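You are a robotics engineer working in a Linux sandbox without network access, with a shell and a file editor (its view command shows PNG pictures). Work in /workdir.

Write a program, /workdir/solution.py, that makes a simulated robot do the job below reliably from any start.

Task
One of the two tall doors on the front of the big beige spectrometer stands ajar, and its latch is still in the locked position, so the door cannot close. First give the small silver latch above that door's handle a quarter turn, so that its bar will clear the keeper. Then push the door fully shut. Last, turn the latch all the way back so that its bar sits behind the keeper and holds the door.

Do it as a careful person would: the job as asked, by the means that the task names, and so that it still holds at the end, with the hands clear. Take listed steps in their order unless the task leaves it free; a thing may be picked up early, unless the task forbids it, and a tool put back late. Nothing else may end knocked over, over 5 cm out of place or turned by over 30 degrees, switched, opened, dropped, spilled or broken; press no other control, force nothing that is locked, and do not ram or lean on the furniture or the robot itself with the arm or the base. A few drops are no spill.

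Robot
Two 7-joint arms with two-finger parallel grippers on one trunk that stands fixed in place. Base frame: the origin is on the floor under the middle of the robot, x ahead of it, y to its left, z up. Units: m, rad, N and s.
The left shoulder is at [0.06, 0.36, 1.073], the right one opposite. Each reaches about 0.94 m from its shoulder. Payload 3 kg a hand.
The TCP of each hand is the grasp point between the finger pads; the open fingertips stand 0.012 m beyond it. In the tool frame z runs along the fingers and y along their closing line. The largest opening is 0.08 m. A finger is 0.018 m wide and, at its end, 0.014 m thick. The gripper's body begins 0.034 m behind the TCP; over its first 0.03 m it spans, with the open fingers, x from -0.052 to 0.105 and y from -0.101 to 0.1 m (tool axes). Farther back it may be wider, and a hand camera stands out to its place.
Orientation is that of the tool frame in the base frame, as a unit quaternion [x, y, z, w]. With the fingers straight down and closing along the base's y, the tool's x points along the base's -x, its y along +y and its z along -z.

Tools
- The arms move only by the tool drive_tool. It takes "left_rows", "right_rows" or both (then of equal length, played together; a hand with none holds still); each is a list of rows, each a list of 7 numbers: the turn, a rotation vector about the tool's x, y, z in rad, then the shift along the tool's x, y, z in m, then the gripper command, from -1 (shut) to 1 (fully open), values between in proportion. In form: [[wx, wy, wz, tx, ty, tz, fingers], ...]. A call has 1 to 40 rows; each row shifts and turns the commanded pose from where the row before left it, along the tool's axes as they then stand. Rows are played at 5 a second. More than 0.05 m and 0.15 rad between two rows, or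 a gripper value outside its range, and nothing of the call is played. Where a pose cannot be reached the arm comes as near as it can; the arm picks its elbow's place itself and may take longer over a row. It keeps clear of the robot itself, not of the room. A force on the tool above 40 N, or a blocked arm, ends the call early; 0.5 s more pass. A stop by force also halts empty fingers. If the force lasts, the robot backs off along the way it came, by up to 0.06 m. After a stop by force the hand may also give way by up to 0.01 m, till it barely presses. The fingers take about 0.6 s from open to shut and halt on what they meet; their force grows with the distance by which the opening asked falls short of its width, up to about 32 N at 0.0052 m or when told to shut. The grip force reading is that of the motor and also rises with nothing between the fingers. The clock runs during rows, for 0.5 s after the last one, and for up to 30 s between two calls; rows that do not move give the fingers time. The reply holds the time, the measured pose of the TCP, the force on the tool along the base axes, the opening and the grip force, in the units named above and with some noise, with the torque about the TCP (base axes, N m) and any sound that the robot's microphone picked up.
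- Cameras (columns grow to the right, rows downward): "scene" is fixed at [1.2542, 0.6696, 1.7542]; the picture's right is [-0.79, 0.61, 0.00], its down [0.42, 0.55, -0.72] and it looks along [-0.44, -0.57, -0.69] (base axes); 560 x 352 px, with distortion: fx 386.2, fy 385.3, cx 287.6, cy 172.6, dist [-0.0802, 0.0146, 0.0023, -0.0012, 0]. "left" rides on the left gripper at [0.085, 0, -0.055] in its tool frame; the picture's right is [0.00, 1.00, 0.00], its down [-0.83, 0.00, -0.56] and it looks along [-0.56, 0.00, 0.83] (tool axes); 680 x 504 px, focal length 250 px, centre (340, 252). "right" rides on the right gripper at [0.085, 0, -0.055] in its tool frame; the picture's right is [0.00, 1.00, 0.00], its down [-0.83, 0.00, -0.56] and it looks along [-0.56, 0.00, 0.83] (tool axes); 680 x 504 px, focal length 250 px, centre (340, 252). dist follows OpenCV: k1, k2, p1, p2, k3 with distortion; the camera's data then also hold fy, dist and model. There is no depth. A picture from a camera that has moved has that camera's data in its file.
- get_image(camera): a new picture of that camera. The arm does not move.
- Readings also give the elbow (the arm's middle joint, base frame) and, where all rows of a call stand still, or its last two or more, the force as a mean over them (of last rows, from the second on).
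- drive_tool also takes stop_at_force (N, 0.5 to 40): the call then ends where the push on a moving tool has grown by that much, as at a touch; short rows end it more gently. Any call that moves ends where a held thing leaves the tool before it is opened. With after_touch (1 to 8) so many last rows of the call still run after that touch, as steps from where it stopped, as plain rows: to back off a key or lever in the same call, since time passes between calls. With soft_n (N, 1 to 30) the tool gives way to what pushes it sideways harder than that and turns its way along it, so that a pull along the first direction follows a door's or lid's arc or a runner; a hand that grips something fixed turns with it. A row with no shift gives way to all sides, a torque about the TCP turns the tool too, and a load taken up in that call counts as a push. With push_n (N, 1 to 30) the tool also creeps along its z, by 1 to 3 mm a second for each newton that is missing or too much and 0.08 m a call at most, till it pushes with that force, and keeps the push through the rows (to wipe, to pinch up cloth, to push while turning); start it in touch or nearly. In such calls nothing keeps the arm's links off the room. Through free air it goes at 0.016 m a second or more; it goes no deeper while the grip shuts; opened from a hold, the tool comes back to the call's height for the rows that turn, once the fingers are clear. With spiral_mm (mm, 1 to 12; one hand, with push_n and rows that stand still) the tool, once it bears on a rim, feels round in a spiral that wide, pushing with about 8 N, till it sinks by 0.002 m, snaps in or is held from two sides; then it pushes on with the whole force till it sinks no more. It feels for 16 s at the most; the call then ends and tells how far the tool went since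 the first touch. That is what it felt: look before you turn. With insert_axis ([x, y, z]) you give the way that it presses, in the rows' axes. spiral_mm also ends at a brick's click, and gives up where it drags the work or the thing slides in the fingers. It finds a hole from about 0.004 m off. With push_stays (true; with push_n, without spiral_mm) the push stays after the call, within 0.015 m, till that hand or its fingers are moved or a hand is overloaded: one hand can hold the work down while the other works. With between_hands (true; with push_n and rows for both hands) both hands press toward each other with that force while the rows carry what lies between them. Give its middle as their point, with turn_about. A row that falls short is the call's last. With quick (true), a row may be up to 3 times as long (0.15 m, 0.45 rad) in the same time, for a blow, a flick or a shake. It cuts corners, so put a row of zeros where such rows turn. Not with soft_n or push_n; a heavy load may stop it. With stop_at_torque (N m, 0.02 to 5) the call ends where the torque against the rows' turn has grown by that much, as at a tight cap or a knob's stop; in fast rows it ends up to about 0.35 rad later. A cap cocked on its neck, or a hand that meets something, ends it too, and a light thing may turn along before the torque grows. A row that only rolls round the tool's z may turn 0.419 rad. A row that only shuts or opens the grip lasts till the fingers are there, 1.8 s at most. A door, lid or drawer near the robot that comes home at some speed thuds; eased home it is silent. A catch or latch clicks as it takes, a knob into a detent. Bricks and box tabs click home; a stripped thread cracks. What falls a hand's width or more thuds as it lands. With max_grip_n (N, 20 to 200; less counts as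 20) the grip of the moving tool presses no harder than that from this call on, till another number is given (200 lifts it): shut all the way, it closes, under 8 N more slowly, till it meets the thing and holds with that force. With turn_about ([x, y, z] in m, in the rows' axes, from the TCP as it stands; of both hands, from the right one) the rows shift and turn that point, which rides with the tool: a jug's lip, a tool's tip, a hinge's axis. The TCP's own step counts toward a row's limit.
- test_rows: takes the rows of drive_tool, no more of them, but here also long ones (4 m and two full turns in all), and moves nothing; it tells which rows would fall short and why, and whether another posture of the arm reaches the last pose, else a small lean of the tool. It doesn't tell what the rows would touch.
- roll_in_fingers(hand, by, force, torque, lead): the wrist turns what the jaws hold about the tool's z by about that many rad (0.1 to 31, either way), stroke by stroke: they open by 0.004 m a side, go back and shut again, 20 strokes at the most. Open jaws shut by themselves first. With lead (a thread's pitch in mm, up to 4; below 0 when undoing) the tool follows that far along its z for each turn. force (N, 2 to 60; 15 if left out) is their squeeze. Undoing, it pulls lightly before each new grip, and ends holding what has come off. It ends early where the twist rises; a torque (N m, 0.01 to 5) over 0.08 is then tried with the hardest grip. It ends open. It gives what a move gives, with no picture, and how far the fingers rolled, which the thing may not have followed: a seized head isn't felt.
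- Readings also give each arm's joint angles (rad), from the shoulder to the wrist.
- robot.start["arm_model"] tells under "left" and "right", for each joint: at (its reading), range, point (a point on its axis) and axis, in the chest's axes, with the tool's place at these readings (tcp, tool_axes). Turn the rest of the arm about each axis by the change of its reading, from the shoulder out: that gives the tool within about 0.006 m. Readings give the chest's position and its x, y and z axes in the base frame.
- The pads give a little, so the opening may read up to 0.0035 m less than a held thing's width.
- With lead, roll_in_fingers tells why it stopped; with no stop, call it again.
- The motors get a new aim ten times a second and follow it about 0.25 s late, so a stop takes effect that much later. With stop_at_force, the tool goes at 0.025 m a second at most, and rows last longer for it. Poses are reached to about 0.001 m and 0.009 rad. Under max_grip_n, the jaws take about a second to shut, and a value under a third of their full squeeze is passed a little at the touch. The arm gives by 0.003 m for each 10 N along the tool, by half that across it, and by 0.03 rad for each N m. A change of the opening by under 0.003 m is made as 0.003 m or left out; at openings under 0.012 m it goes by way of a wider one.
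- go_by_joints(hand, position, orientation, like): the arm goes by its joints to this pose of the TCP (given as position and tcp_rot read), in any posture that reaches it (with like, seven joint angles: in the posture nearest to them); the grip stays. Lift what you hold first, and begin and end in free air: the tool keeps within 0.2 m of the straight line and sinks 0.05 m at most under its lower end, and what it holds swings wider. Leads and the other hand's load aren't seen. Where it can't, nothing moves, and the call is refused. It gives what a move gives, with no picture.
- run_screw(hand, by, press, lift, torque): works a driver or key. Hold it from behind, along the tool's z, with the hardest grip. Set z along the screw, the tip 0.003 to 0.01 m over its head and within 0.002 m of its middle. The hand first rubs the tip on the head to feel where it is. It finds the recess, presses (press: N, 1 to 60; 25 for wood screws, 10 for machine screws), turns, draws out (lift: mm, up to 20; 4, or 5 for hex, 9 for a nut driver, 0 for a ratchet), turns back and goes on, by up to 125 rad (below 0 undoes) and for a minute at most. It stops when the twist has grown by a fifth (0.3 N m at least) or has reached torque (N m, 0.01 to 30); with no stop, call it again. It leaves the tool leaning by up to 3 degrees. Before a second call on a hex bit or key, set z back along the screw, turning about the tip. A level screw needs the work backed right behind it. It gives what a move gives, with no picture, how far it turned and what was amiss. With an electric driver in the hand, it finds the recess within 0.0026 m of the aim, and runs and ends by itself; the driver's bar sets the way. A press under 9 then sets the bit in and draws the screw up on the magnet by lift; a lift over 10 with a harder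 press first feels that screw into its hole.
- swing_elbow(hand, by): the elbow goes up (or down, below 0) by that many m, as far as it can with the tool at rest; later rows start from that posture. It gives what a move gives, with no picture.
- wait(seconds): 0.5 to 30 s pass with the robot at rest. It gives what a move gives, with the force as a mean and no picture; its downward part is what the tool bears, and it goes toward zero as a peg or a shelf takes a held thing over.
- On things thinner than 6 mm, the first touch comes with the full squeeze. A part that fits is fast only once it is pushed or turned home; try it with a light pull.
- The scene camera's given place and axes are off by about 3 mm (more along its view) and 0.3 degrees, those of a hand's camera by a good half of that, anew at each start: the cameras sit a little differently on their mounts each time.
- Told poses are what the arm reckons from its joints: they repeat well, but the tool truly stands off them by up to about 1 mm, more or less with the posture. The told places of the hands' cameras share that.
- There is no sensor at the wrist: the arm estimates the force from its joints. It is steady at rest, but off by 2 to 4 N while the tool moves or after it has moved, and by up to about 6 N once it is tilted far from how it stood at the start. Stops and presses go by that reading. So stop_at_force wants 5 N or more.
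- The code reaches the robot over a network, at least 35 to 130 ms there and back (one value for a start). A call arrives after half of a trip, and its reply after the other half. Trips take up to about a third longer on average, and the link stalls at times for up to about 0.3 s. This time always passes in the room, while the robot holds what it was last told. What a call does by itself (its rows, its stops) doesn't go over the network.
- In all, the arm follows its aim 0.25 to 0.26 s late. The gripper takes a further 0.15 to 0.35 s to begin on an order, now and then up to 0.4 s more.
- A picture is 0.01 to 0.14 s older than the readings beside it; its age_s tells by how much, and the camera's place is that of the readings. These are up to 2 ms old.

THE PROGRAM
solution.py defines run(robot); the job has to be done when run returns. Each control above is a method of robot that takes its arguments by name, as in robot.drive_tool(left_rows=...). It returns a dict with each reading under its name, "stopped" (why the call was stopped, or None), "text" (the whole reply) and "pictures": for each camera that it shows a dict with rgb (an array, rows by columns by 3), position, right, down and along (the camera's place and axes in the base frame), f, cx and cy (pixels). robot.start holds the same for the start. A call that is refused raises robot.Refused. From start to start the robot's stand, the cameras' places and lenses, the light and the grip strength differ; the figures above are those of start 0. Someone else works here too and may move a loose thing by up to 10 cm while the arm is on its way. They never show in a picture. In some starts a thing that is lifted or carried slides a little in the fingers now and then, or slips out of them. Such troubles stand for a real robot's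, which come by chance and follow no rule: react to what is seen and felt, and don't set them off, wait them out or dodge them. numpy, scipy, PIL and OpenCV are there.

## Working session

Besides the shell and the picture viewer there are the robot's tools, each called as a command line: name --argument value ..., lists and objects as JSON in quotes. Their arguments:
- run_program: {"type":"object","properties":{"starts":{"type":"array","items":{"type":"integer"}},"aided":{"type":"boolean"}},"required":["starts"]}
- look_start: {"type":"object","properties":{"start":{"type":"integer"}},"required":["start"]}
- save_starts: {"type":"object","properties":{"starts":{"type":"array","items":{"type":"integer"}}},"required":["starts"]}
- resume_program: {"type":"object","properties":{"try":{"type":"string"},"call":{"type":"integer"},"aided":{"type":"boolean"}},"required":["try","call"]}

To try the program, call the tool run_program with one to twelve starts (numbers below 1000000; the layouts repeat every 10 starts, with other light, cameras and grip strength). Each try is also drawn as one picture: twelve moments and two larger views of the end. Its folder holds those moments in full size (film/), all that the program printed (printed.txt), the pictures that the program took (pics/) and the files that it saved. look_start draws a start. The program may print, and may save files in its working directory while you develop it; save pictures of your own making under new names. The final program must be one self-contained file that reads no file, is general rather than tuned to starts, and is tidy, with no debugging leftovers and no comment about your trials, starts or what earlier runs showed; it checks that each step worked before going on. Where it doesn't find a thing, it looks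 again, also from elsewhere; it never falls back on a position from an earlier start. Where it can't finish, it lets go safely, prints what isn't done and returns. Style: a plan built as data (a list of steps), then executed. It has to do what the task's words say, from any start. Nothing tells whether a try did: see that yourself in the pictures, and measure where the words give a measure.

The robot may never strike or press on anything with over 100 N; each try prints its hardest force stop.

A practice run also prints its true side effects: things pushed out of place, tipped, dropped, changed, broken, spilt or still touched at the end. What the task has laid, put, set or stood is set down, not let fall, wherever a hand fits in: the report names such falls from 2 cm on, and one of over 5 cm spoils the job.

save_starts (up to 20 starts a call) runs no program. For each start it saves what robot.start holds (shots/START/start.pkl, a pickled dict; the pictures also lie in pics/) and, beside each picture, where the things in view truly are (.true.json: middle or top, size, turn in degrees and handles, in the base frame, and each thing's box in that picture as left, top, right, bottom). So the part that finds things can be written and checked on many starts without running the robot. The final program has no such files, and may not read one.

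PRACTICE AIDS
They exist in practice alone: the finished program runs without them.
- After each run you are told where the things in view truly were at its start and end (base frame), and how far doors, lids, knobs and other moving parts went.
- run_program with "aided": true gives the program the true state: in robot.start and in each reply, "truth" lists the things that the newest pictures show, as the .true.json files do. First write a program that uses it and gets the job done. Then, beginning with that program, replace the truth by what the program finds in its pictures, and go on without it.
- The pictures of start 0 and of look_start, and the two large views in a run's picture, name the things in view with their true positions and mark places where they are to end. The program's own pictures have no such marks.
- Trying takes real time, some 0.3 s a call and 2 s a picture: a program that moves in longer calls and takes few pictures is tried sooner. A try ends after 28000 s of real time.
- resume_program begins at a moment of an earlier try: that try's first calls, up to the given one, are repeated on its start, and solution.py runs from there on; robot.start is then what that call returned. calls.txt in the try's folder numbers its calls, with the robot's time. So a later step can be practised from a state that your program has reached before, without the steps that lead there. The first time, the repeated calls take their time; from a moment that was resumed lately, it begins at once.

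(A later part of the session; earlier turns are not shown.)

View /workdir/m_scene.png

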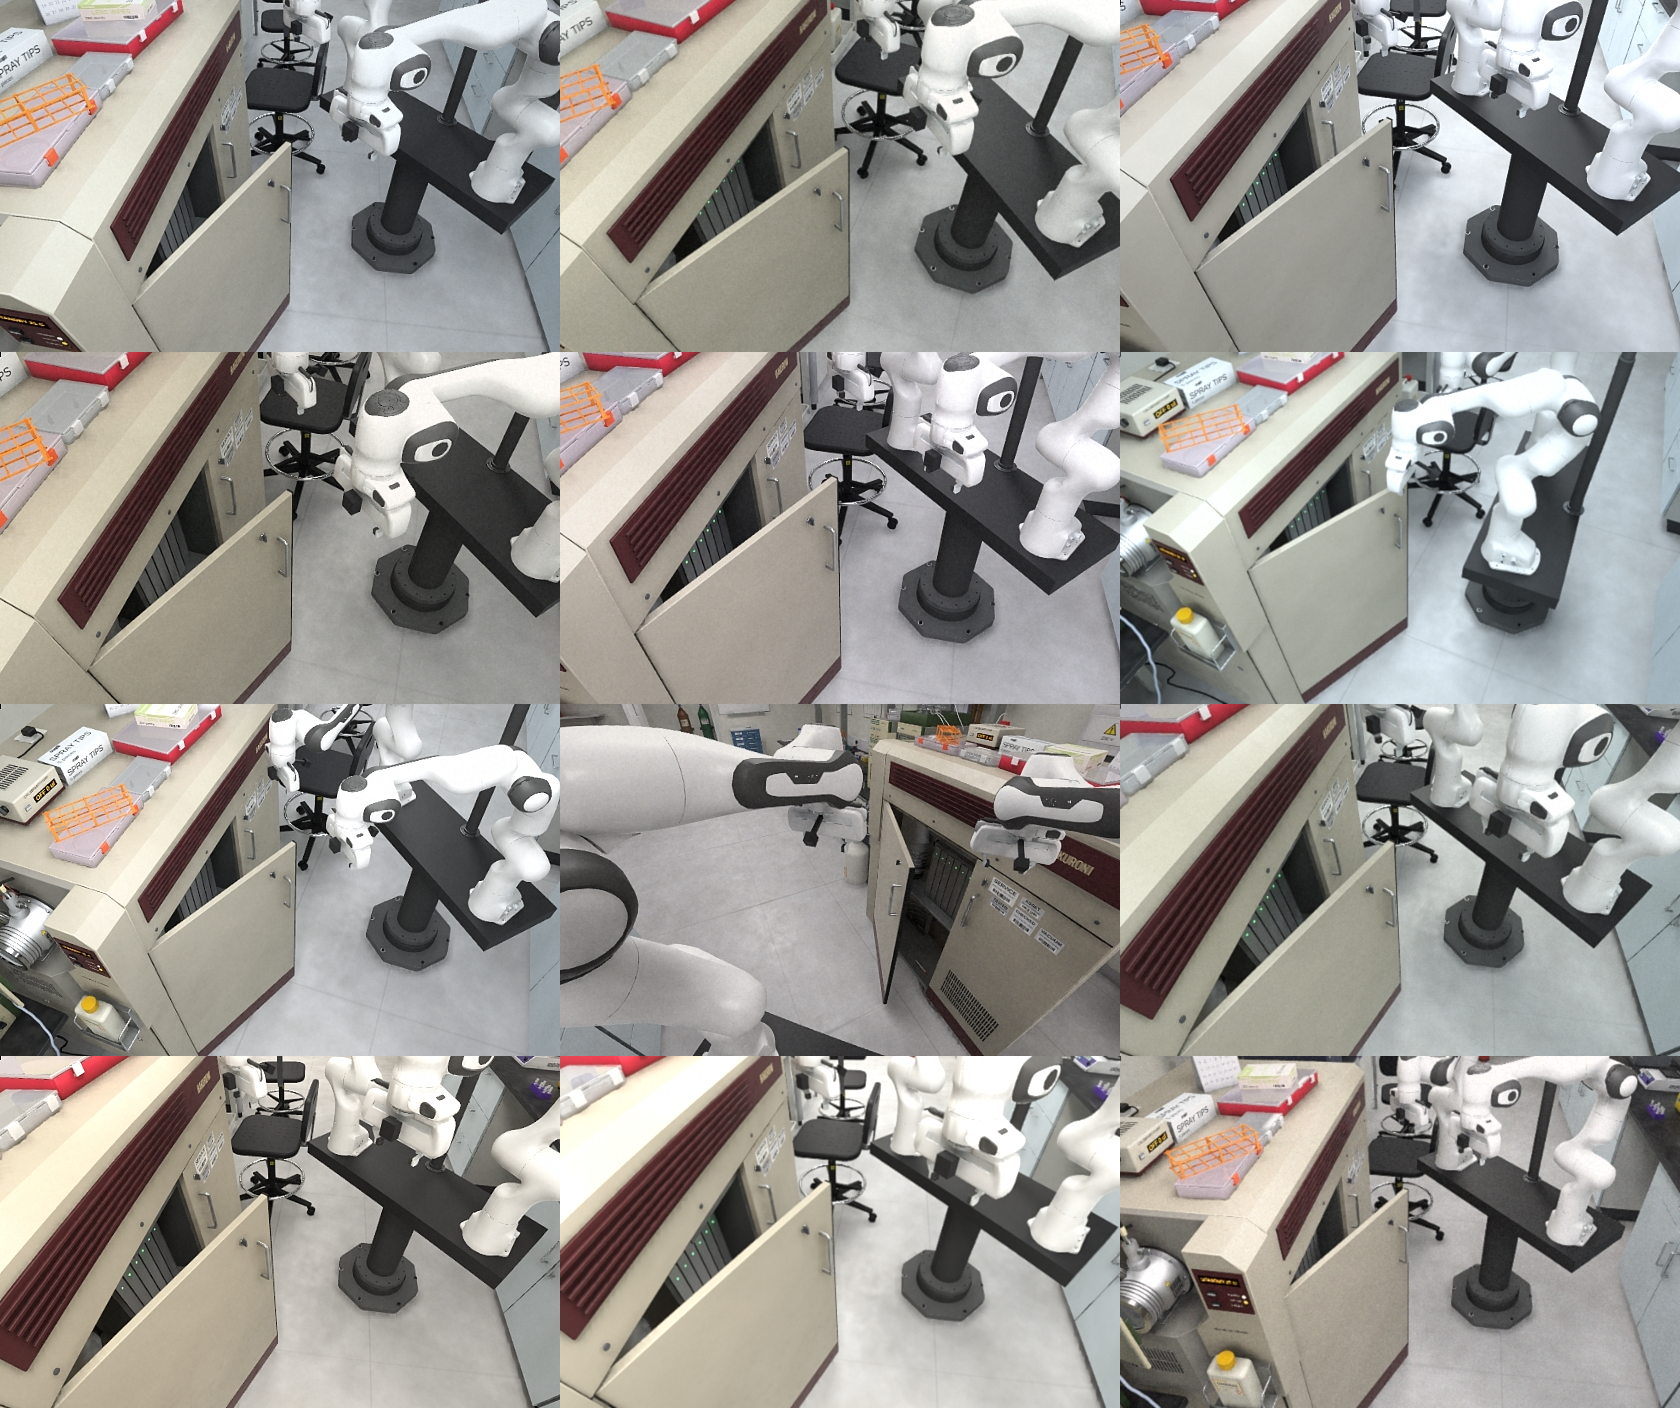

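View /workdir/m_left.png

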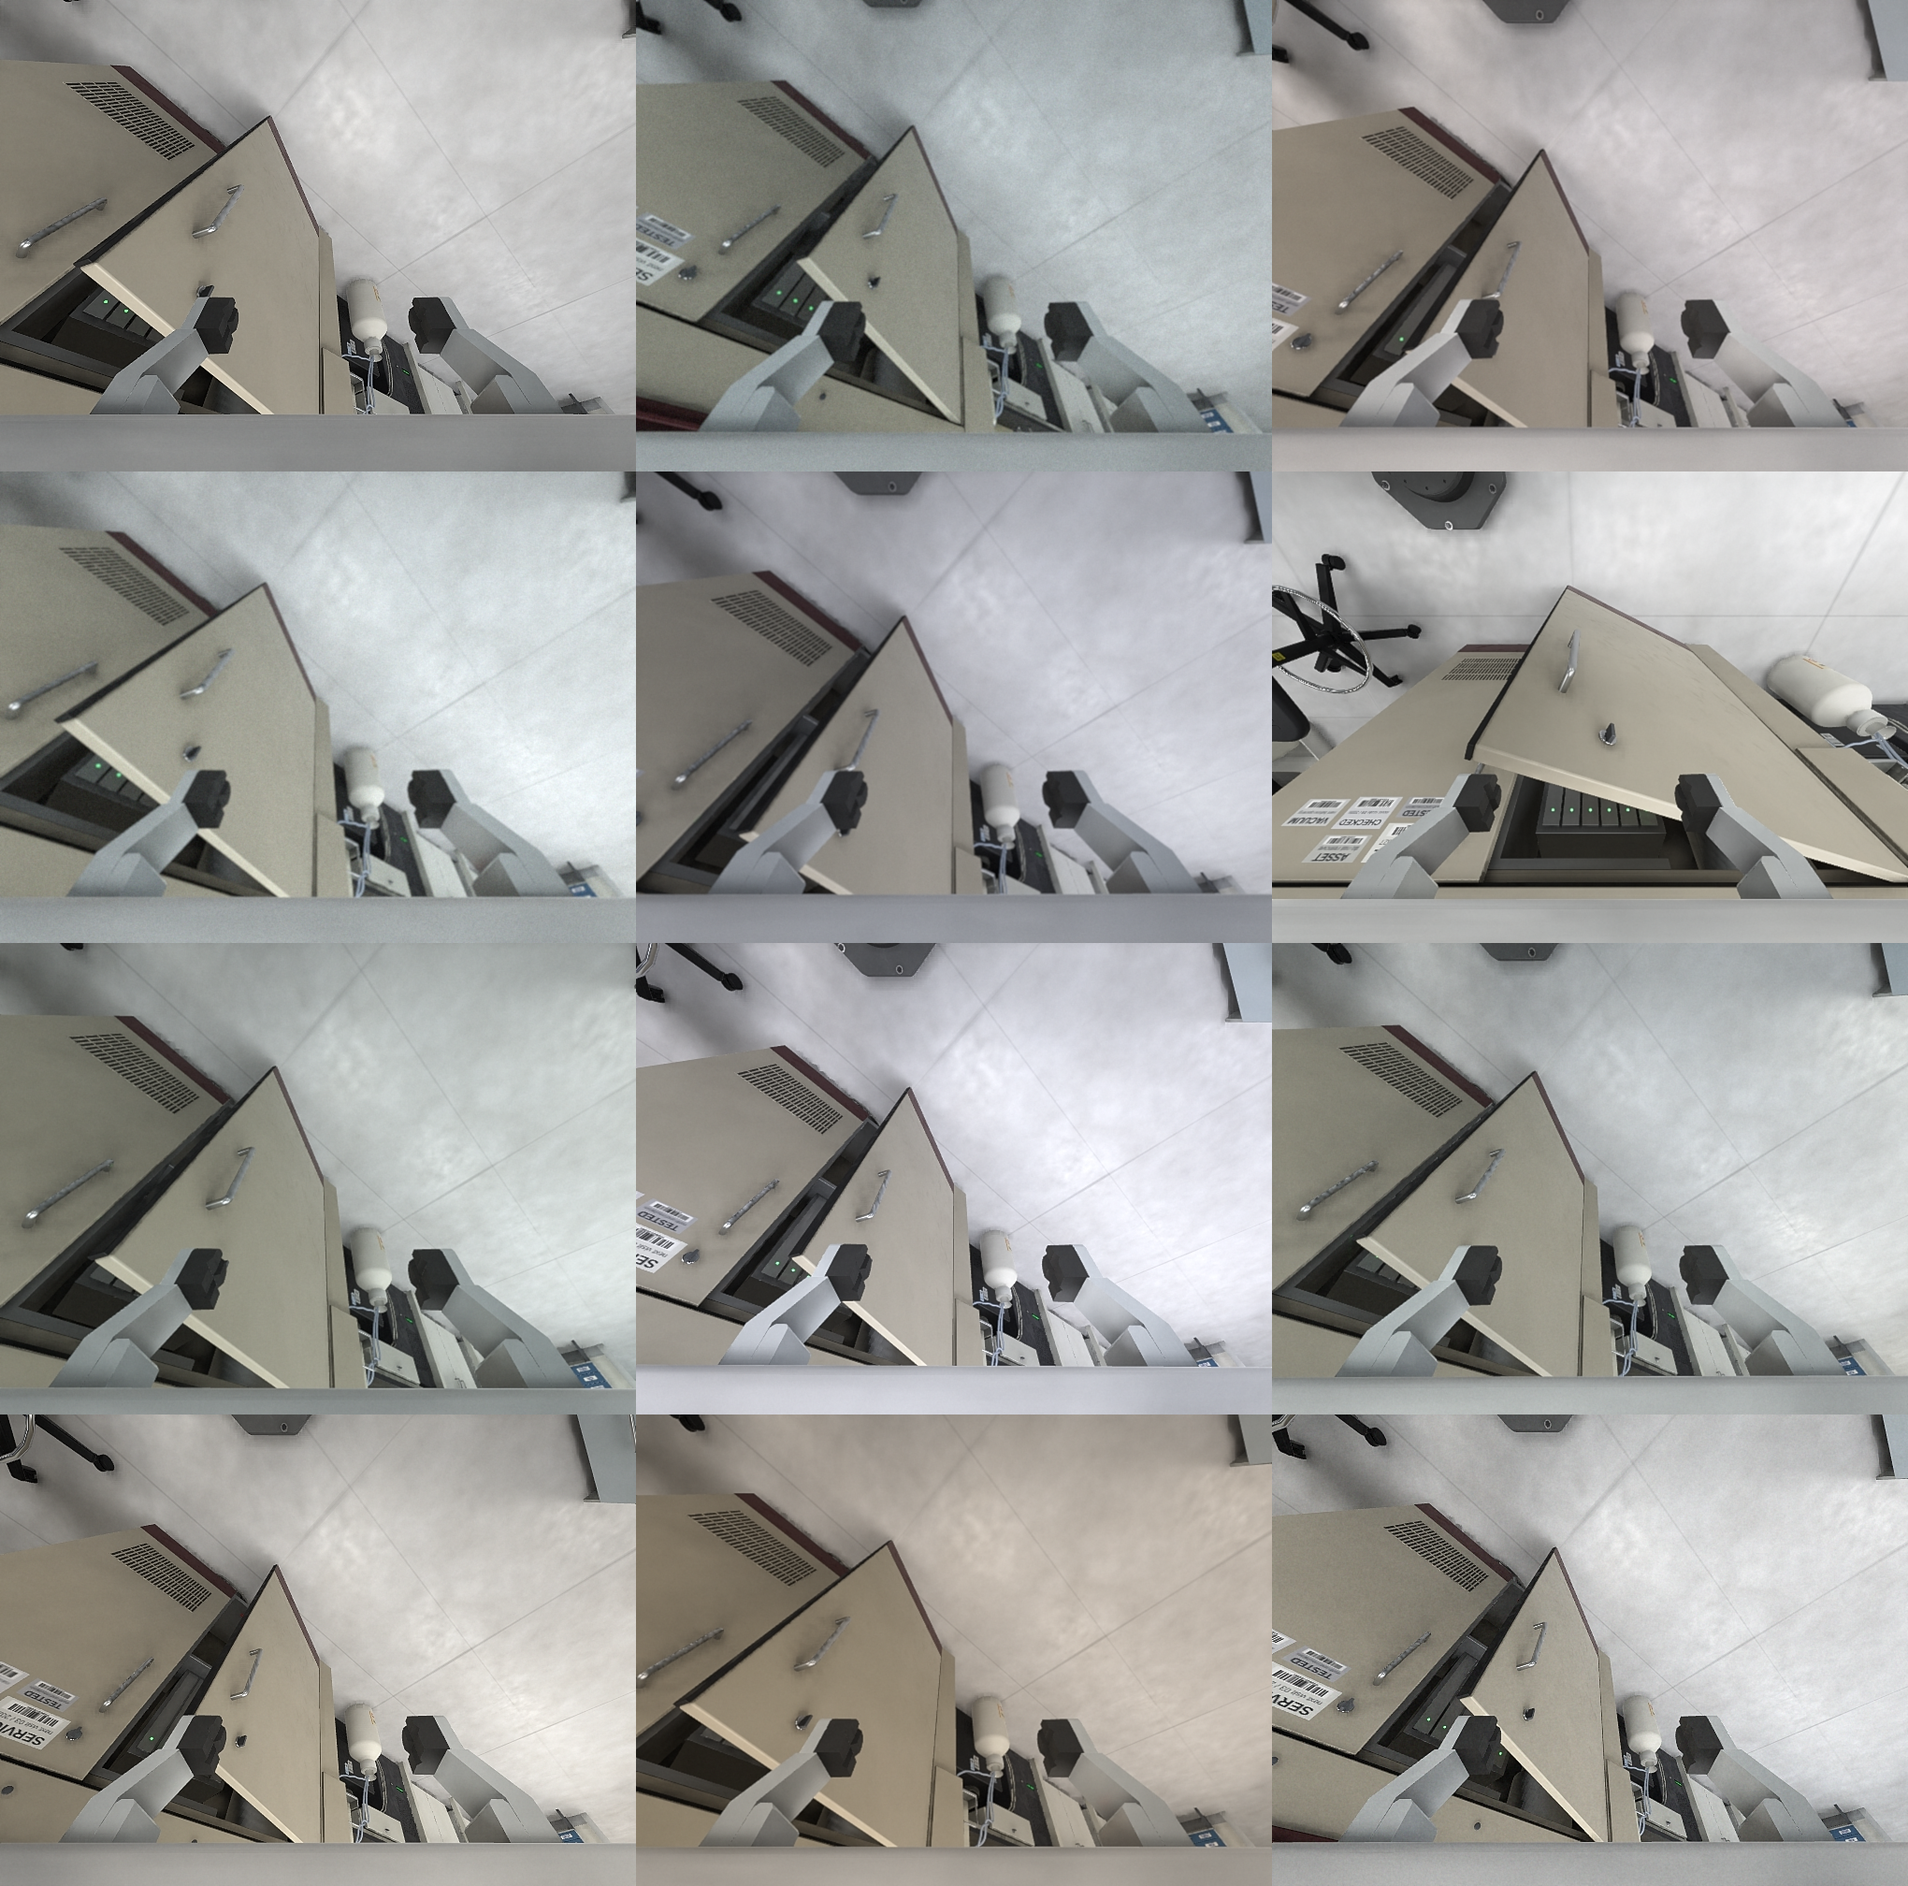

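View /workdir/m_right.png

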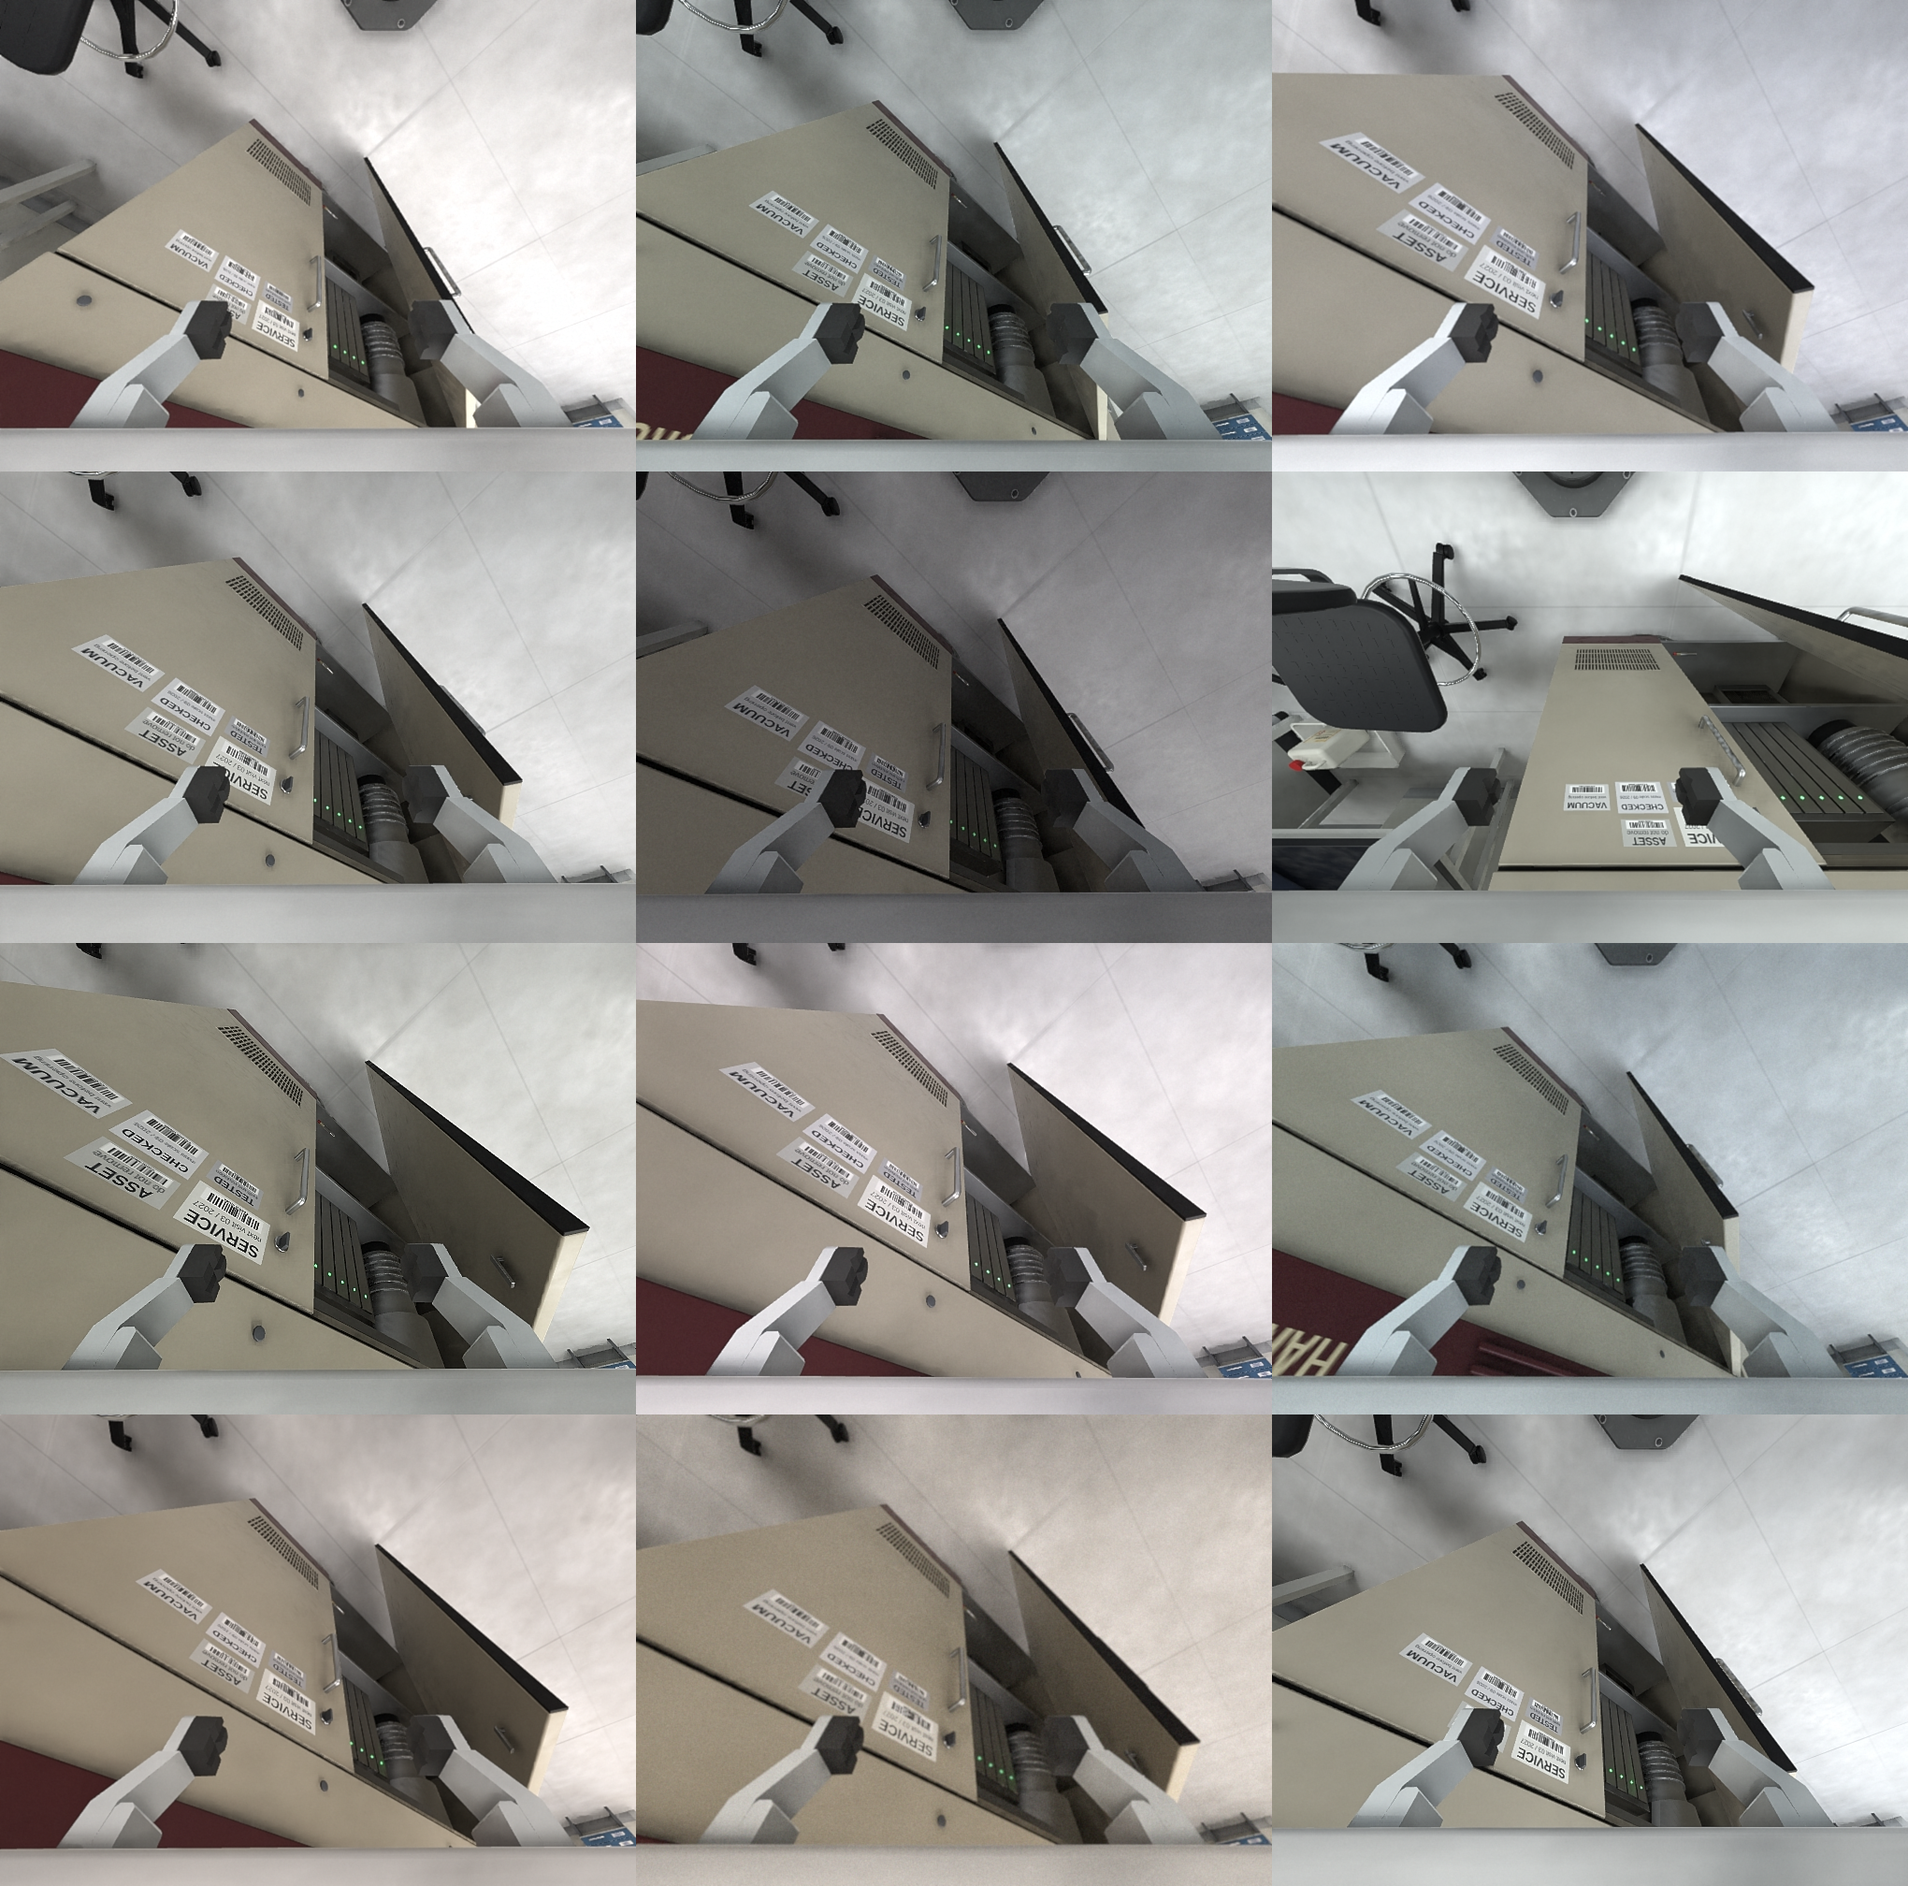

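```bash
mkdir -p /workdir/dev && cd /workdir/dev; cat > kin.py <<'E'
import numpy as np
from scipy.spatial.transform import Rotation as Rot
UP=np.array([0,0,1.])
def unit(v):
    v=np.asarray(v,float); return v/np.linalg.norm(v)
def rot(axis,a):
    x,y,z=axis; c,s=np.cos(a),np.sin(a); C=1-c
    return np.array([[c+x*x*C,x*y*C-z*s,x*z*C+y*s],[y*x*C+z*s,c+y*y*C,y*z*C-x*s],[z*x*C-y*s,z*y*C+x*s,c+z*z*C]])
def rotvec(R):
    return Rot.from_matrix(R).as_rotvec()
class Arm:
    def __init__(s,start,hand):
        m=start['arm_model'][hand]
        C=np.array(start['chest axes']).T; o=np.array(start['chest position'])
        s.at=np.array(m['at']); s.lo,s.hi=np.array(m['range']).T
        s.pt=np.array(m['point'])@C.T+o
        ax=np.array(m['axis'])@C.T; s.ax=ax/np.linalg.norm(ax,axis=1,keepdims=True)
        s.tcp=C@np.array(m['tcp'])+o
        s.R0=Rot.from_matrix(C@np.array(m['tool_axes']).T).as_matrix()
    def fk(s,q):
        R=np.eye(3);t=np.zeros(3);P=[];A=[]
        for i in range(7):
            P.append(R@s.pt[i]+t);A.append(R@s.ax[i])
            r=rot(s.ax[i],q[i]-s.at[i])
            t=t+R@(s.pt[i]-r@s.pt[i]);R=R@r
        return R@s.tcp+t,R@s.R0,np.array(P),np.array(A)
    def ik(s,p,R,q,iters=100,margin=0.03):
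        q=np.array(q,float)
        for _ in range(iters):
            p1,R1,P,A=s.fk(q)
            e=np.r_[p-p1,0.3*rotvec(R@R1.T)]
            if np.linalg.norm(e)<2e-4: break
            J=np.vstack([np.cross(A,p1-P).T,0.3*A.T])
            dq=J.T@np.linalg.solve(J@J.T+1e-4*np.eye(6),e)
            dq*=min(1,0.3/np.abs(dq).max())
            q=np.clip(q+dq,s.lo+margin,s.hi-margin)
        return q,np.linalg.norm(e)
E
cat > reach.py <<'E'
import pickle,json,numpy as np
from kin import *
np.set_printoptions(precision=2,suppress=True,linewidth=160)
for i in [0,1,2,8,5]:
    s=pickle.load(open(f'../shots/{i}/start.pkl','rb'))
    T={}
    for c in ['scene','left','right']:
        for t in json.load(open(f'../shots/{i}/pics/000_{c}.true.json'))['things']: T[t['name']]=t
    h=np.array(T['spectrometer service door']['pivot']); l=np.array(T['spectrometer service door latch']['pivot']); n=unit(T['spectrometer service door latch']['axis'])
    print('start',i)
    for hand in ['left','right']:
        a=Arm(s,hand)
        for ang in [25,15,8,0]:
            Rz=rot(UP,np.radians(25-ang)); n1=Rz@n; p=h+Rz@(l-h)+0.014*n1
            w=p+0.207*n1-a.pt[0]; al=w@n1; pe=np.linalg.norm(w-al*n1)
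            z=-n1;x=UP;R=np.c_[x,np.cross(z,x),z]
            q,e=a.ik(p,R,a.at)
            print('  ',hand,ang,'p',p,'wrist need %.3f'%np.hypot(al,pe-0.088),'q',q,'e %.4f'%e)
E
python3 reach.py
```

```text
start 0
   left 25 p [0.82 0.04 0.96] wrist need 0.631 q [-0.04  0.93  0.41  1.37  1.73  0.95  0.74] e 0.0001
   left 15 p [ 0.85 -0.04  0.96] wrist need 0.673 q [0.1  1.1  0.5  1.07 1.84 0.65 0.68] e 0.0000
   left 8 p [ 0.88 -0.09  0.96] wrist need 0.719 q [ 0.62  1.46 -0.6   0.45  2.58  0.61  1.1 ] e 0.0003
   left 0 p [ 0.92 -0.15  0.96] wrist need 0.784 q [ 0.26  1.7   1.95  0.59  0.04 -0.01  1.13] e 0.1008
   right 25 p [0.82 0.04 0.96] wrist need 0.828 q [ 1.05  1.54 -1.06  0.6  -0.33  1.67 -1.36] e 0.1149
   right 15 p [ 0.85 -0.04  0.96] wrist need 0.766 q [ 0.8   1.37 -0.48  0.62 -1.04  1.52 -1.23] e 0.0483
   right 8 p [ 0.88 -0.09  0.96] wrist need 0.739 q [ 0.43  1.67  1.29  0.21 -2.83  1.55 -1.42] e 0.0260
   right 0 p [ 0.92 -0.15  0.96] wrist need 0.727 q [ 0.22  1.62  1.2   0.42 -2.83  1.4  -1.38] e 0.0152
start 1
   left 25 p [0.74 0.11 0.96] wrist need 0.548 q [-0.02  0.66  0.18  1.78  1.88  1.19  0.62] e 0.0000
   left 15 p [0.78 0.03 0.96] wrist need 0.582 q [0.07 0.75 0.29 1.62 2.12 0.92 0.52] e 0.0001
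   left 8 p [ 0.81 -0.02  0.96] wrist need 0.625 q [0.15 0.88 0.34 1.4  2.27 0.73 0.43] e 0.0000
   left 0 p [ 0.85 -0.08  0.96] wrist need 0.687 q [0.28 1.12 0.37 0.95 2.38 0.47 0.35] e 0.0000
   right 25 p [0.74 0.11 0.96] wrist need 0.830 q [ 0.99  1.68 -1.45  0.21 -0.02  1.92 -1.43] e 0.0982
   right 15 p [0.78 0.03 0.96] wrist need 0.758 q [ 1.06  1.58 -1.17  0.56 -0.31  1.56 -1.37] e 0.0421
   right 8 p [ 0.81 -0.02  0.96] wrist need 0.722 q [ 0.72  1.41 -0.16  0.5  -1.41  1.57 -1.24] e 0.0036
   right 0 p [ 0.85 -0.08  0.96] wrist need 0.699 q [ 0.56  1.19  0.01  0.87 -1.68  1.38 -1.07] e 0.0000
start 2
   left 25 p [0.78 0.07 0.96] wrist need 0.589 q [0.02 0.77 0.22 1.59 1.86 1.1  0.68] e 0.0000
   left 15 p [ 0.81 -0.01  0.96] wrist need 0.627 q [0.12 0.89 0.31 1.38 2.06 0.82 0.58] e 0.0001
   left 8 p [ 0.85 -0.06  0.96] wrist need 0.672 q [0.22 1.06 0.36 1.09 2.16 0.61 0.54] e 0.0000
   left 0 p [ 0.89 -0.11  0.96] wrist need 0.735 q [ 0.64  1.65 -1.09  0.18  2.83  0.36  1.21] e 0.0696
   right 25 p [0.78 0.07 0.96] wrist need 0.828 q [ 0.96  1.67 -1.37  0.26 -0.08  1.86 -1.43] e 0.1022
   right 15 p [ 0.81 -0.01  0.96] wrist need 0.761 q [ 0.84  1.68 -1.42  0.24 -0.1   1.62 -1.43] e 0.0387
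   right 8 p [ 0.85 -0.06  0.96] wrist need 0.729 q [ 0.74  1.66 -1.24  0.24 -0.31  1.43 -1.41] e 0.0104
   right 0 p [ 0.89 -0.11  0.96] wrist need 0.712 q [ 0.55  1.31 -0.14  0.68 -1.56  1.27 -1.15] e 0.0000
start 8
   left 25 p [0.71 0.07 0.96] wrist need 0.521 q [0.03 0.6  0.2  1.89 1.96 1.16 0.56] e 0.0000
   left 15 p [ 0.74 -0.01  0.96] wrist need 0.563 q [0.12 0.7  0.3  1.71 2.22 0.91 0.44] e 0.0000
   left 8 p [ 0.77 -0.06  0.96] wrist need 0.610 q [0.19 0.82 0.34 1.49 2.38 0.73 0.33] e 0.0001
   left 0 p [ 0.82 -0.11  0.96] wrist need 0.676 q [0.32 1.04 0.35 1.07 2.55 0.51 0.21] e 0.0001
   right 25 p [0.71 0.07 0.96] wrist need 0.781 q [ 1.07  1.64 -1.24  0.36 -0.19  1.91 -1.39] e 0.0632
   right 15 p [ 0.74 -0.01  0.96] wrist need 0.709 q [ 0.74  1.27  0.07  0.73 -1.53  1.82 -1.13] e 0.0000
   right 8 p [ 0.77 -0.06  0.96] wrist need 0.673 q [ 0.61  1.05  0.11  1.11 -1.64  1.64 -0.98] e 0.0000
   right 0 p [ 0.82 -0.11  0.96] wrist need 0.651 q [ 0.51  0.96  0.08  1.27 -1.76  1.42 -0.91] e 0.0000
start 5
   left 25 p [0.45 0.55 0.96] wrist need 0.275 q [-0.59  0.09 -0.33  2.71  1.79  1.52  0.34] e 0.0001
   left 15 p [0.53 0.52 0.96] wrist need 0.293 q [-0.43  0.1  -0.18  2.69  2.24  1.36  0.29] e 0.0000
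   left 8 p [0.59 0.51 0.96] wrist need 0.335 q [-0.35  0.16 -0.09  2.59  2.52  1.25  0.24] e 0.0000
   left 0 p [0.66 0.5  0.96] wrist need 0.400 q [-0.3   0.26 -0.01  2.41  2.8   1.13  0.16] e 0.0000
   right 25 p [0.45 0.55 0.96] wrist need 0.938 q [ 1.52  1.67 -1.37  0.23 -0.06  1.61 -1.45] e 0.2040
   right 15 p [0.53 0.52 0.96] wrist need 0.889 q [ 1.41  1.68 -1.45  0.23 -0.06  1.35 -1.45] e 0.1581
   right 8 p [0.59 0.51 0.96] wrist need 0.872 q [ 1.32  1.68 -1.49  0.23 -0.05  1.16 -1.45] e 0.1437
   right 0 p [0.66 0.5  0.96] wrist need 0.870 q [ 1.39  1.7  -2.02  0.51  0.27  1.07  2.05] e 0.8497
```

```bash
cd /workdir/dev; cat > util.py <<'E'
class Bot:
    def __init__(s,robot):
        s.r=robot; s.last=robot.start; s.grip={'left':1.0,'right':1.0}
    def pose(s,h):
        return np.array(s.last[h+'_position']),Rot.from_quat(s.last[h+'_tcp_rot']).as_matrix()
    def q(s,h): return np.array(s.last[h+'_joint angles'])
    def call(s,name,**k):
        o=getattr(s.r,name)(**k)
        if 'left_position' in o: s.last=o
        return o
    def rows(s,p,R,targets,g,dl=0.02,da=0.1):
        out=[]
        for p2,R2 in targets:
            w=rotvec(R.T@R2); n=int(max(1,np.ceil(np.linalg.norm(p2-p)/dl),np.ceil(np.linalg.norm(w)/da)))
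            d=(p2-p)/n
            for _ in range(n):
                out.append([*map(float,w/n),*map(float,R.T@d),float(g)]); R=R@Rot.from_rotvec(w/n).as_matrix()
            p=p2
        return out
    def move(s,h,targets,dl=0.02,da=0.1,**k):
        rows=s.rows(*s.pose(h),targets,s.grip[h],dl,da)
        return s.play(h,rows,**k)
    def play(s,h,rows,**k):
        for i in range(0,len(rows),40):
            o=s.call('drive_tool',**{h+'_rows':rows[i:i+40]},**k)
            if o['stopped']: break
        return o
    def show(s,tag,h,o=None):
        o=o or s.last
        tr={t['name'][13:]:t['now'] for t in o.get('truth',[]) if 'service' in t['name']}
        print(tag,'t',o['clock'],'p',o[h+'_position'],'F',o[h+'_force'],'M',o[h+'_torque'],'w',o[h+'_gripper_width'],o[h+'_grip_force'],'q',o[h+'_joint angles'],o['stopped'],tr,o.get('sound',''))
def truth(o):
    return {t['name']:t for t in o['truth']}
def frame(z,x):
    z=unit(z); x=unit(x-z*(x@z)); return np.c_[x,np.cross(z,x),z]
E
cat > e1.py <<'E'
def run(robot):
    b=Bot(robot); T=truth(robot.start)
    l=np.array(T['spectrometer service door latch']['pivot']); n=unit(T['spectrometer service door latch']['axis'])
    h='left'
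    R=frame(-n,UP)
    p0,R0=b.pose(h)
    o=b.move(h,[(l+0.2*n+[0,0,0.15],R0),(l+0.17*n,R)],dl=0.03,da=0.12); b.show('pre',h); print(o['text']); print(o.keys())
    o=b.call('get_image',camera=h); print(o['text']); print(o.keys())
    for d in (0.1,0.06,0.04):
        b.move(h,[(l+d*n,R)]); b.show('d%g'%d,h); b.call('get_image',camera=h)
    side=np.cross(UP,n)
    R2=rot(UP,0.6)@R
    b.move(h,[(l+0.1*n,R),(l+0.06*rot(UP,0.6)@n+0.02*n,R2)]); b.show('side',h); b.call('get_image',camera=h)
    b.call('get_image',camera='right');b.call('get_image',camera='scene')
E
cat kin.py util.py e1.py > ../solution.py
```

```text
(no output)
```

run_program --starts '[8]' --aided true

```text
start 8: the program ran to its end; ended at 13 s after 12 calls; force stops 0; side effects: none; picture: runs/002_start8/film.png
truly, at the start (base frame, m): spectrometer service door latch middle [0.717, 0.048, 0.971], turned to 0.0 degrees (shut 0.0, open 90.0); spectrometer service door middle [0.888, 0.11, 0.538], turned to 25.0 degrees (shut 0.0, open 80.0); spectrometer mains door latch middle [0.699, -0.261, 0.971], turned to 0.0 degrees (shut 0.0, open 90.0); red tool case left clip middle [0.873, -0.255, 1.34], turned to -0.0 degrees (shut 0.0, open 80.0)
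truly, at the end (base frame, m): spectrometer service door latch middle [0.717, 0.048, 0.971], turned to 0.0 degrees (shut 0.0, open 90.0); spectrometer service door middle [0.888, 0.11, 0.538], turned to 25.0 degrees (shut 0.0, open 80.0); spectrometer mains door latch middle [0.699, -0.261, 0.971], turned to 0.0 degrees (shut 0.0, open 90.0); red tool case left clip middle [0.873, -0.255, 1.34], turned to -0.0 degrees (shut 0.0, open 80.0)
truly, parts that move: spectrometer service door latch turns from 0 (shut) to 90 (open) degrees: 0 at the start, 0 to 0 on the way, 0 at the end; spectrometer service door turns from 0 (shut) to 80 (open) degrees: 25 at the start, 25 to 25 on the way, 25 at the end; spectrometer mains door latch turns from 0 (shut) to 90 (open) degrees: 0 at the start, 0 to 0 on the way, 0 at the end; red tool case left clip turns from 0 (shut) to 80 (open) degrees: -0 at the start, -0 to -0 on the way, -0 at the end
pre t 5.9 p [0.656, 0.2166, 0.9652] F [-6.3, -1.4, 2.6] M [0.66, 0.53, 0.59] w 0.0799 0.0 q [-0.257, 0.457, 0.194, 2.131, 1.752, 1.367, 0.529] None {'service door latch': 0.0, 'service door': 25.0} 
clock: 5.9
left_position: [0.656, 0.2166, 0.9652]
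left_tcp_rot: [0.577, -0.407, 0.579, 0.408]
left_force: [-6.3, -1.4, 2.6]
left_torque: [0.66, 0.53, 0.59]
left_gripper_width: 0.0799
left_grip_force: 0.0
left_joint angles: [-0.257, 0.457, 0.194, 2.131, 1.752, 1.367, 0.529]
left_elbow: [0.2692, 0.3979, 1.3211]
right_position: [0.4872, -0.169, 1.187]
right_tcp_rot: [0.0, 1.0, 0.0, 0.001]
right_force: [0.3, -0.1, -0.2]
right_torque: [-0.29, -0.05, -0.12]
right_gripper_width: 0.0799
right_grip_force: 0.0
right_joint angles: [0.22, -0.3, 0.175, 2.091, 0.052, 1.346, 0.375]
right_elbow: [0.041, -0.349, 1.3987]
left joints allow a turn about the tool's z of: [4.189, -1.396]
chest position: [-0.0001, -0.0001, 1.073]
chest axes: [[1.0, 0.0, 0.0], [0.0, 1.0, 0.0001], [0.0, -0.0001, 1.0]]
dict_keys(['stopped', 'text', 'clock', 'left_position', 'left_tcp_rot', 'left_force', 'left_torque', 'left_gripper_width', 'left_grip_force', 'left_joint angles', 'left_elbow', 'right_position', 'right_tcp_rot', 'right_force', 'right_torque', 'right_gripper_width', 'right_grip_force', 'right_joint angles', 'right_elbow', "left joints allow a turn about the tool's z of", 'chest position', 'chest axes', 'truth', 'pictures'])
taken
dict_keys(['stopped', 'text', 'taken', 'truth', 'pictures'])
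d0.1 t 7.4 p [0.6804, 0.1515, 0.9647] F [-6.0, -0.9, 2.6] M [0.47, 0.51, 0.58] w 0.0799 0.0 q [-0.169, 0.511, 0.251, 2.042, 1.843, 1.248, 0.538] None {'service door latch': 0.0, 'service door': 25.0} 
d0.06 t 8.7 p [0.6928, 0.1131, 0.9647] F [-6.2, 0.1, 3.2] M [0.51, 0.5, 0.47] w 0.0799 0.0 q [-0.122, 0.555, 0.281, 1.977, 1.887, 1.194, 0.529] None {'service door latch': 0.0, 'service door': 25.0} 
d0.04 t 9.7 p [0.7012, 0.0948, 0.9653] F [-6.0, -1.1, 2.4] M [0.39, 0.59, 0.62] w 0.0799 0.0 q [-0.096, 0.581, 0.293, 1.934, 1.902, 1.162, 0.534] None {'service door latch': 0.0, 'service door': 25.0} 
side t 12.5 p [0.6584, 0.1107, 0.9646] F [-7.6, 1.1, 2.5] M [0.26, 0.57, 0.37] w 0.0799 0.1 q [-0.07, 0.367, 0.387, 2.276, 2.761, 1.035, 0.056] None {'service door latch': 0.0, 'service door': 25.0}
```

```bash
cd /workdir; ls -R runs/002_start8 | head -70; cat runs/002_start8/calls.txt | cut -c1-200
```

```text
runs/002_start8:
calls.txt
film
film.png
pics
printed.txt
solution.py

runs/002_start8/film:
00_0s.png
01_0s.png
02_6s.png
03_6s.png
04_6s.png
05_12s.png
06_12s.png
07_13s.png
08_13s.png
09_13s.png
10_13s.png
11_13s.png

runs/002_start8/pics:
000_left.json
000_left.png
000_right.json
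000_right.png
000_scene.json
000_scene.png
003_left.json
003_left.png
005_left.json
005_left.png
007_left.json
007_left.png
009_left.json
009_left.png
012_left.json
012_left.png
013_right.json
013_right.png
014_scene.json
014_scene.png
1 5.9 s drive_tool
2 6.0 s get_image
3 7.4 s drive_tool
4 7.5 s get_image
5 8.7 s drive_tool
6 8.7 s get_image
7 9.7 s drive_tool
8 9.8 s get_image
9 12.5 s drive_tool
10 12.6 s get_image
11 12.7 s get_image
12 12.7 s get_image
```

```bash
cd /workdir; cat > dev/mont.py <<'E'
import sys
from PIL import Image
out,cols,scale=sys.argv[1],int(sys.argv[2]),float(sys.argv[3])
ims=[Image.open(f).convert('RGB') for f in sys.argv[4:]]
w=int(max(i.width for i in ims)*scale);h=int(max(i.height for i in ims)*scale)
M=Image.new('RGB',(w*cols,h*((len(ims)+cols-1)//cols)))
for k,i in enumerate(ims): M.paste(i.resize((int(i.width*scale),int(i.height*scale)),Image.LANCZOS),(k%cols*w,k//cols*h))
M.save(out)
E
p=runs/002_start8/pics; python3 dev/mont.py m.png 2 1 $p/003_left.png $p/007_left.png $p/009_left.png $p/012_left.png
```

```text
(no output)
```

View /workdir/m.png

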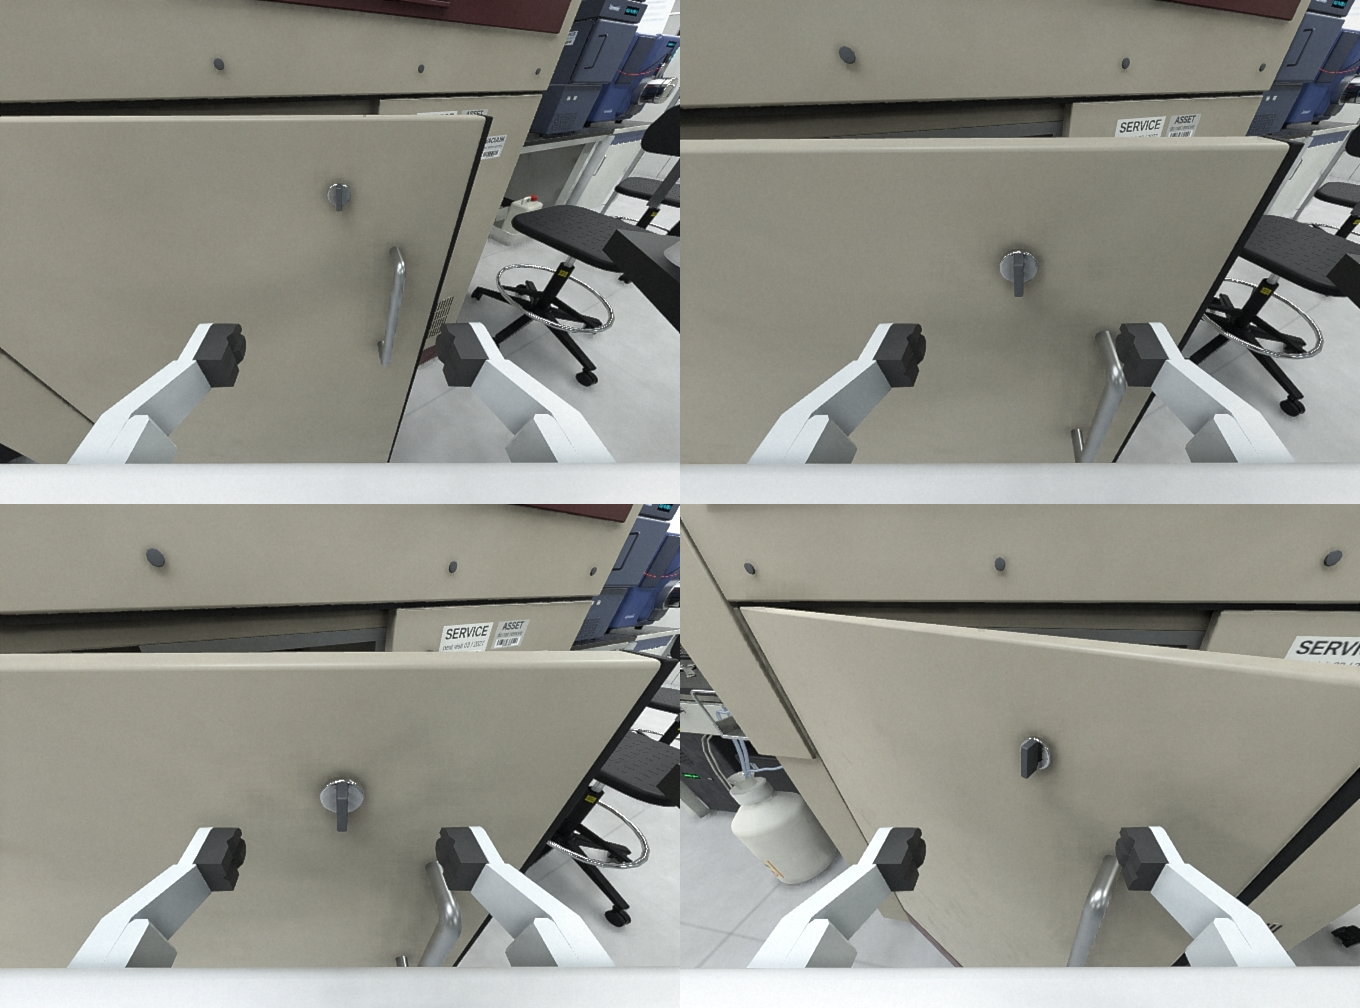

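```bash
cd /workdir; cat > dev/cam.py <<'E'
import json,numpy as np
from PIL import Image
def load(path):
    c=json.load(open(path+'.json')); c={k:(np.array(v) if isinstance(v,list) else v) for k,v in c.items()}
    c['rgb']=np.array(Image.open(path+'.png').convert('RGB')); return c
def ray(c,u,v):
    d=c['along']+c['right']*(u-c['cx'])/c['f']+c['down']*(v-c['cy'])/c['f']; return d/np.linalg.norm(d)
def proj(c,P):
    d=np.asarray(P)-c['position']; z=d@c['along']
    return np.stack([c['cx']+c['f']*(d@c['right'])/z,c['cy']+c['f']*(d@c['down'])/z],-1)
def tri(obs):
    A=np.zeros((3,3));b=np.zeros(3)
    for c,u,v in obs:
        d=ray(c,u,v);M=np.eye(3)-np.outer(d,d);A+=M;b+=M@c['position']
    return np.linalg.solve(A,b)
E
cat > dev/z.py <<'E'
from cam import *
from PIL import ImageDraw
p='../runs/002_start8/pics/'
ims=[]
for n,(u,v) in (('007',(339,272)),('009',(342,300)),('012',(355,254))):
    c=load(p+n+'_left'); im=Image.fromarray(c['rgb'][v-32:v+32,u-32:u+32]).resize((512,512),Image.BICUBIC); ims.append(np.array(im))
Image.fromarray(np.hstack(ims)).save('../m.png')
E
cd dev; python3 z.py
```

```text
(no output)
```

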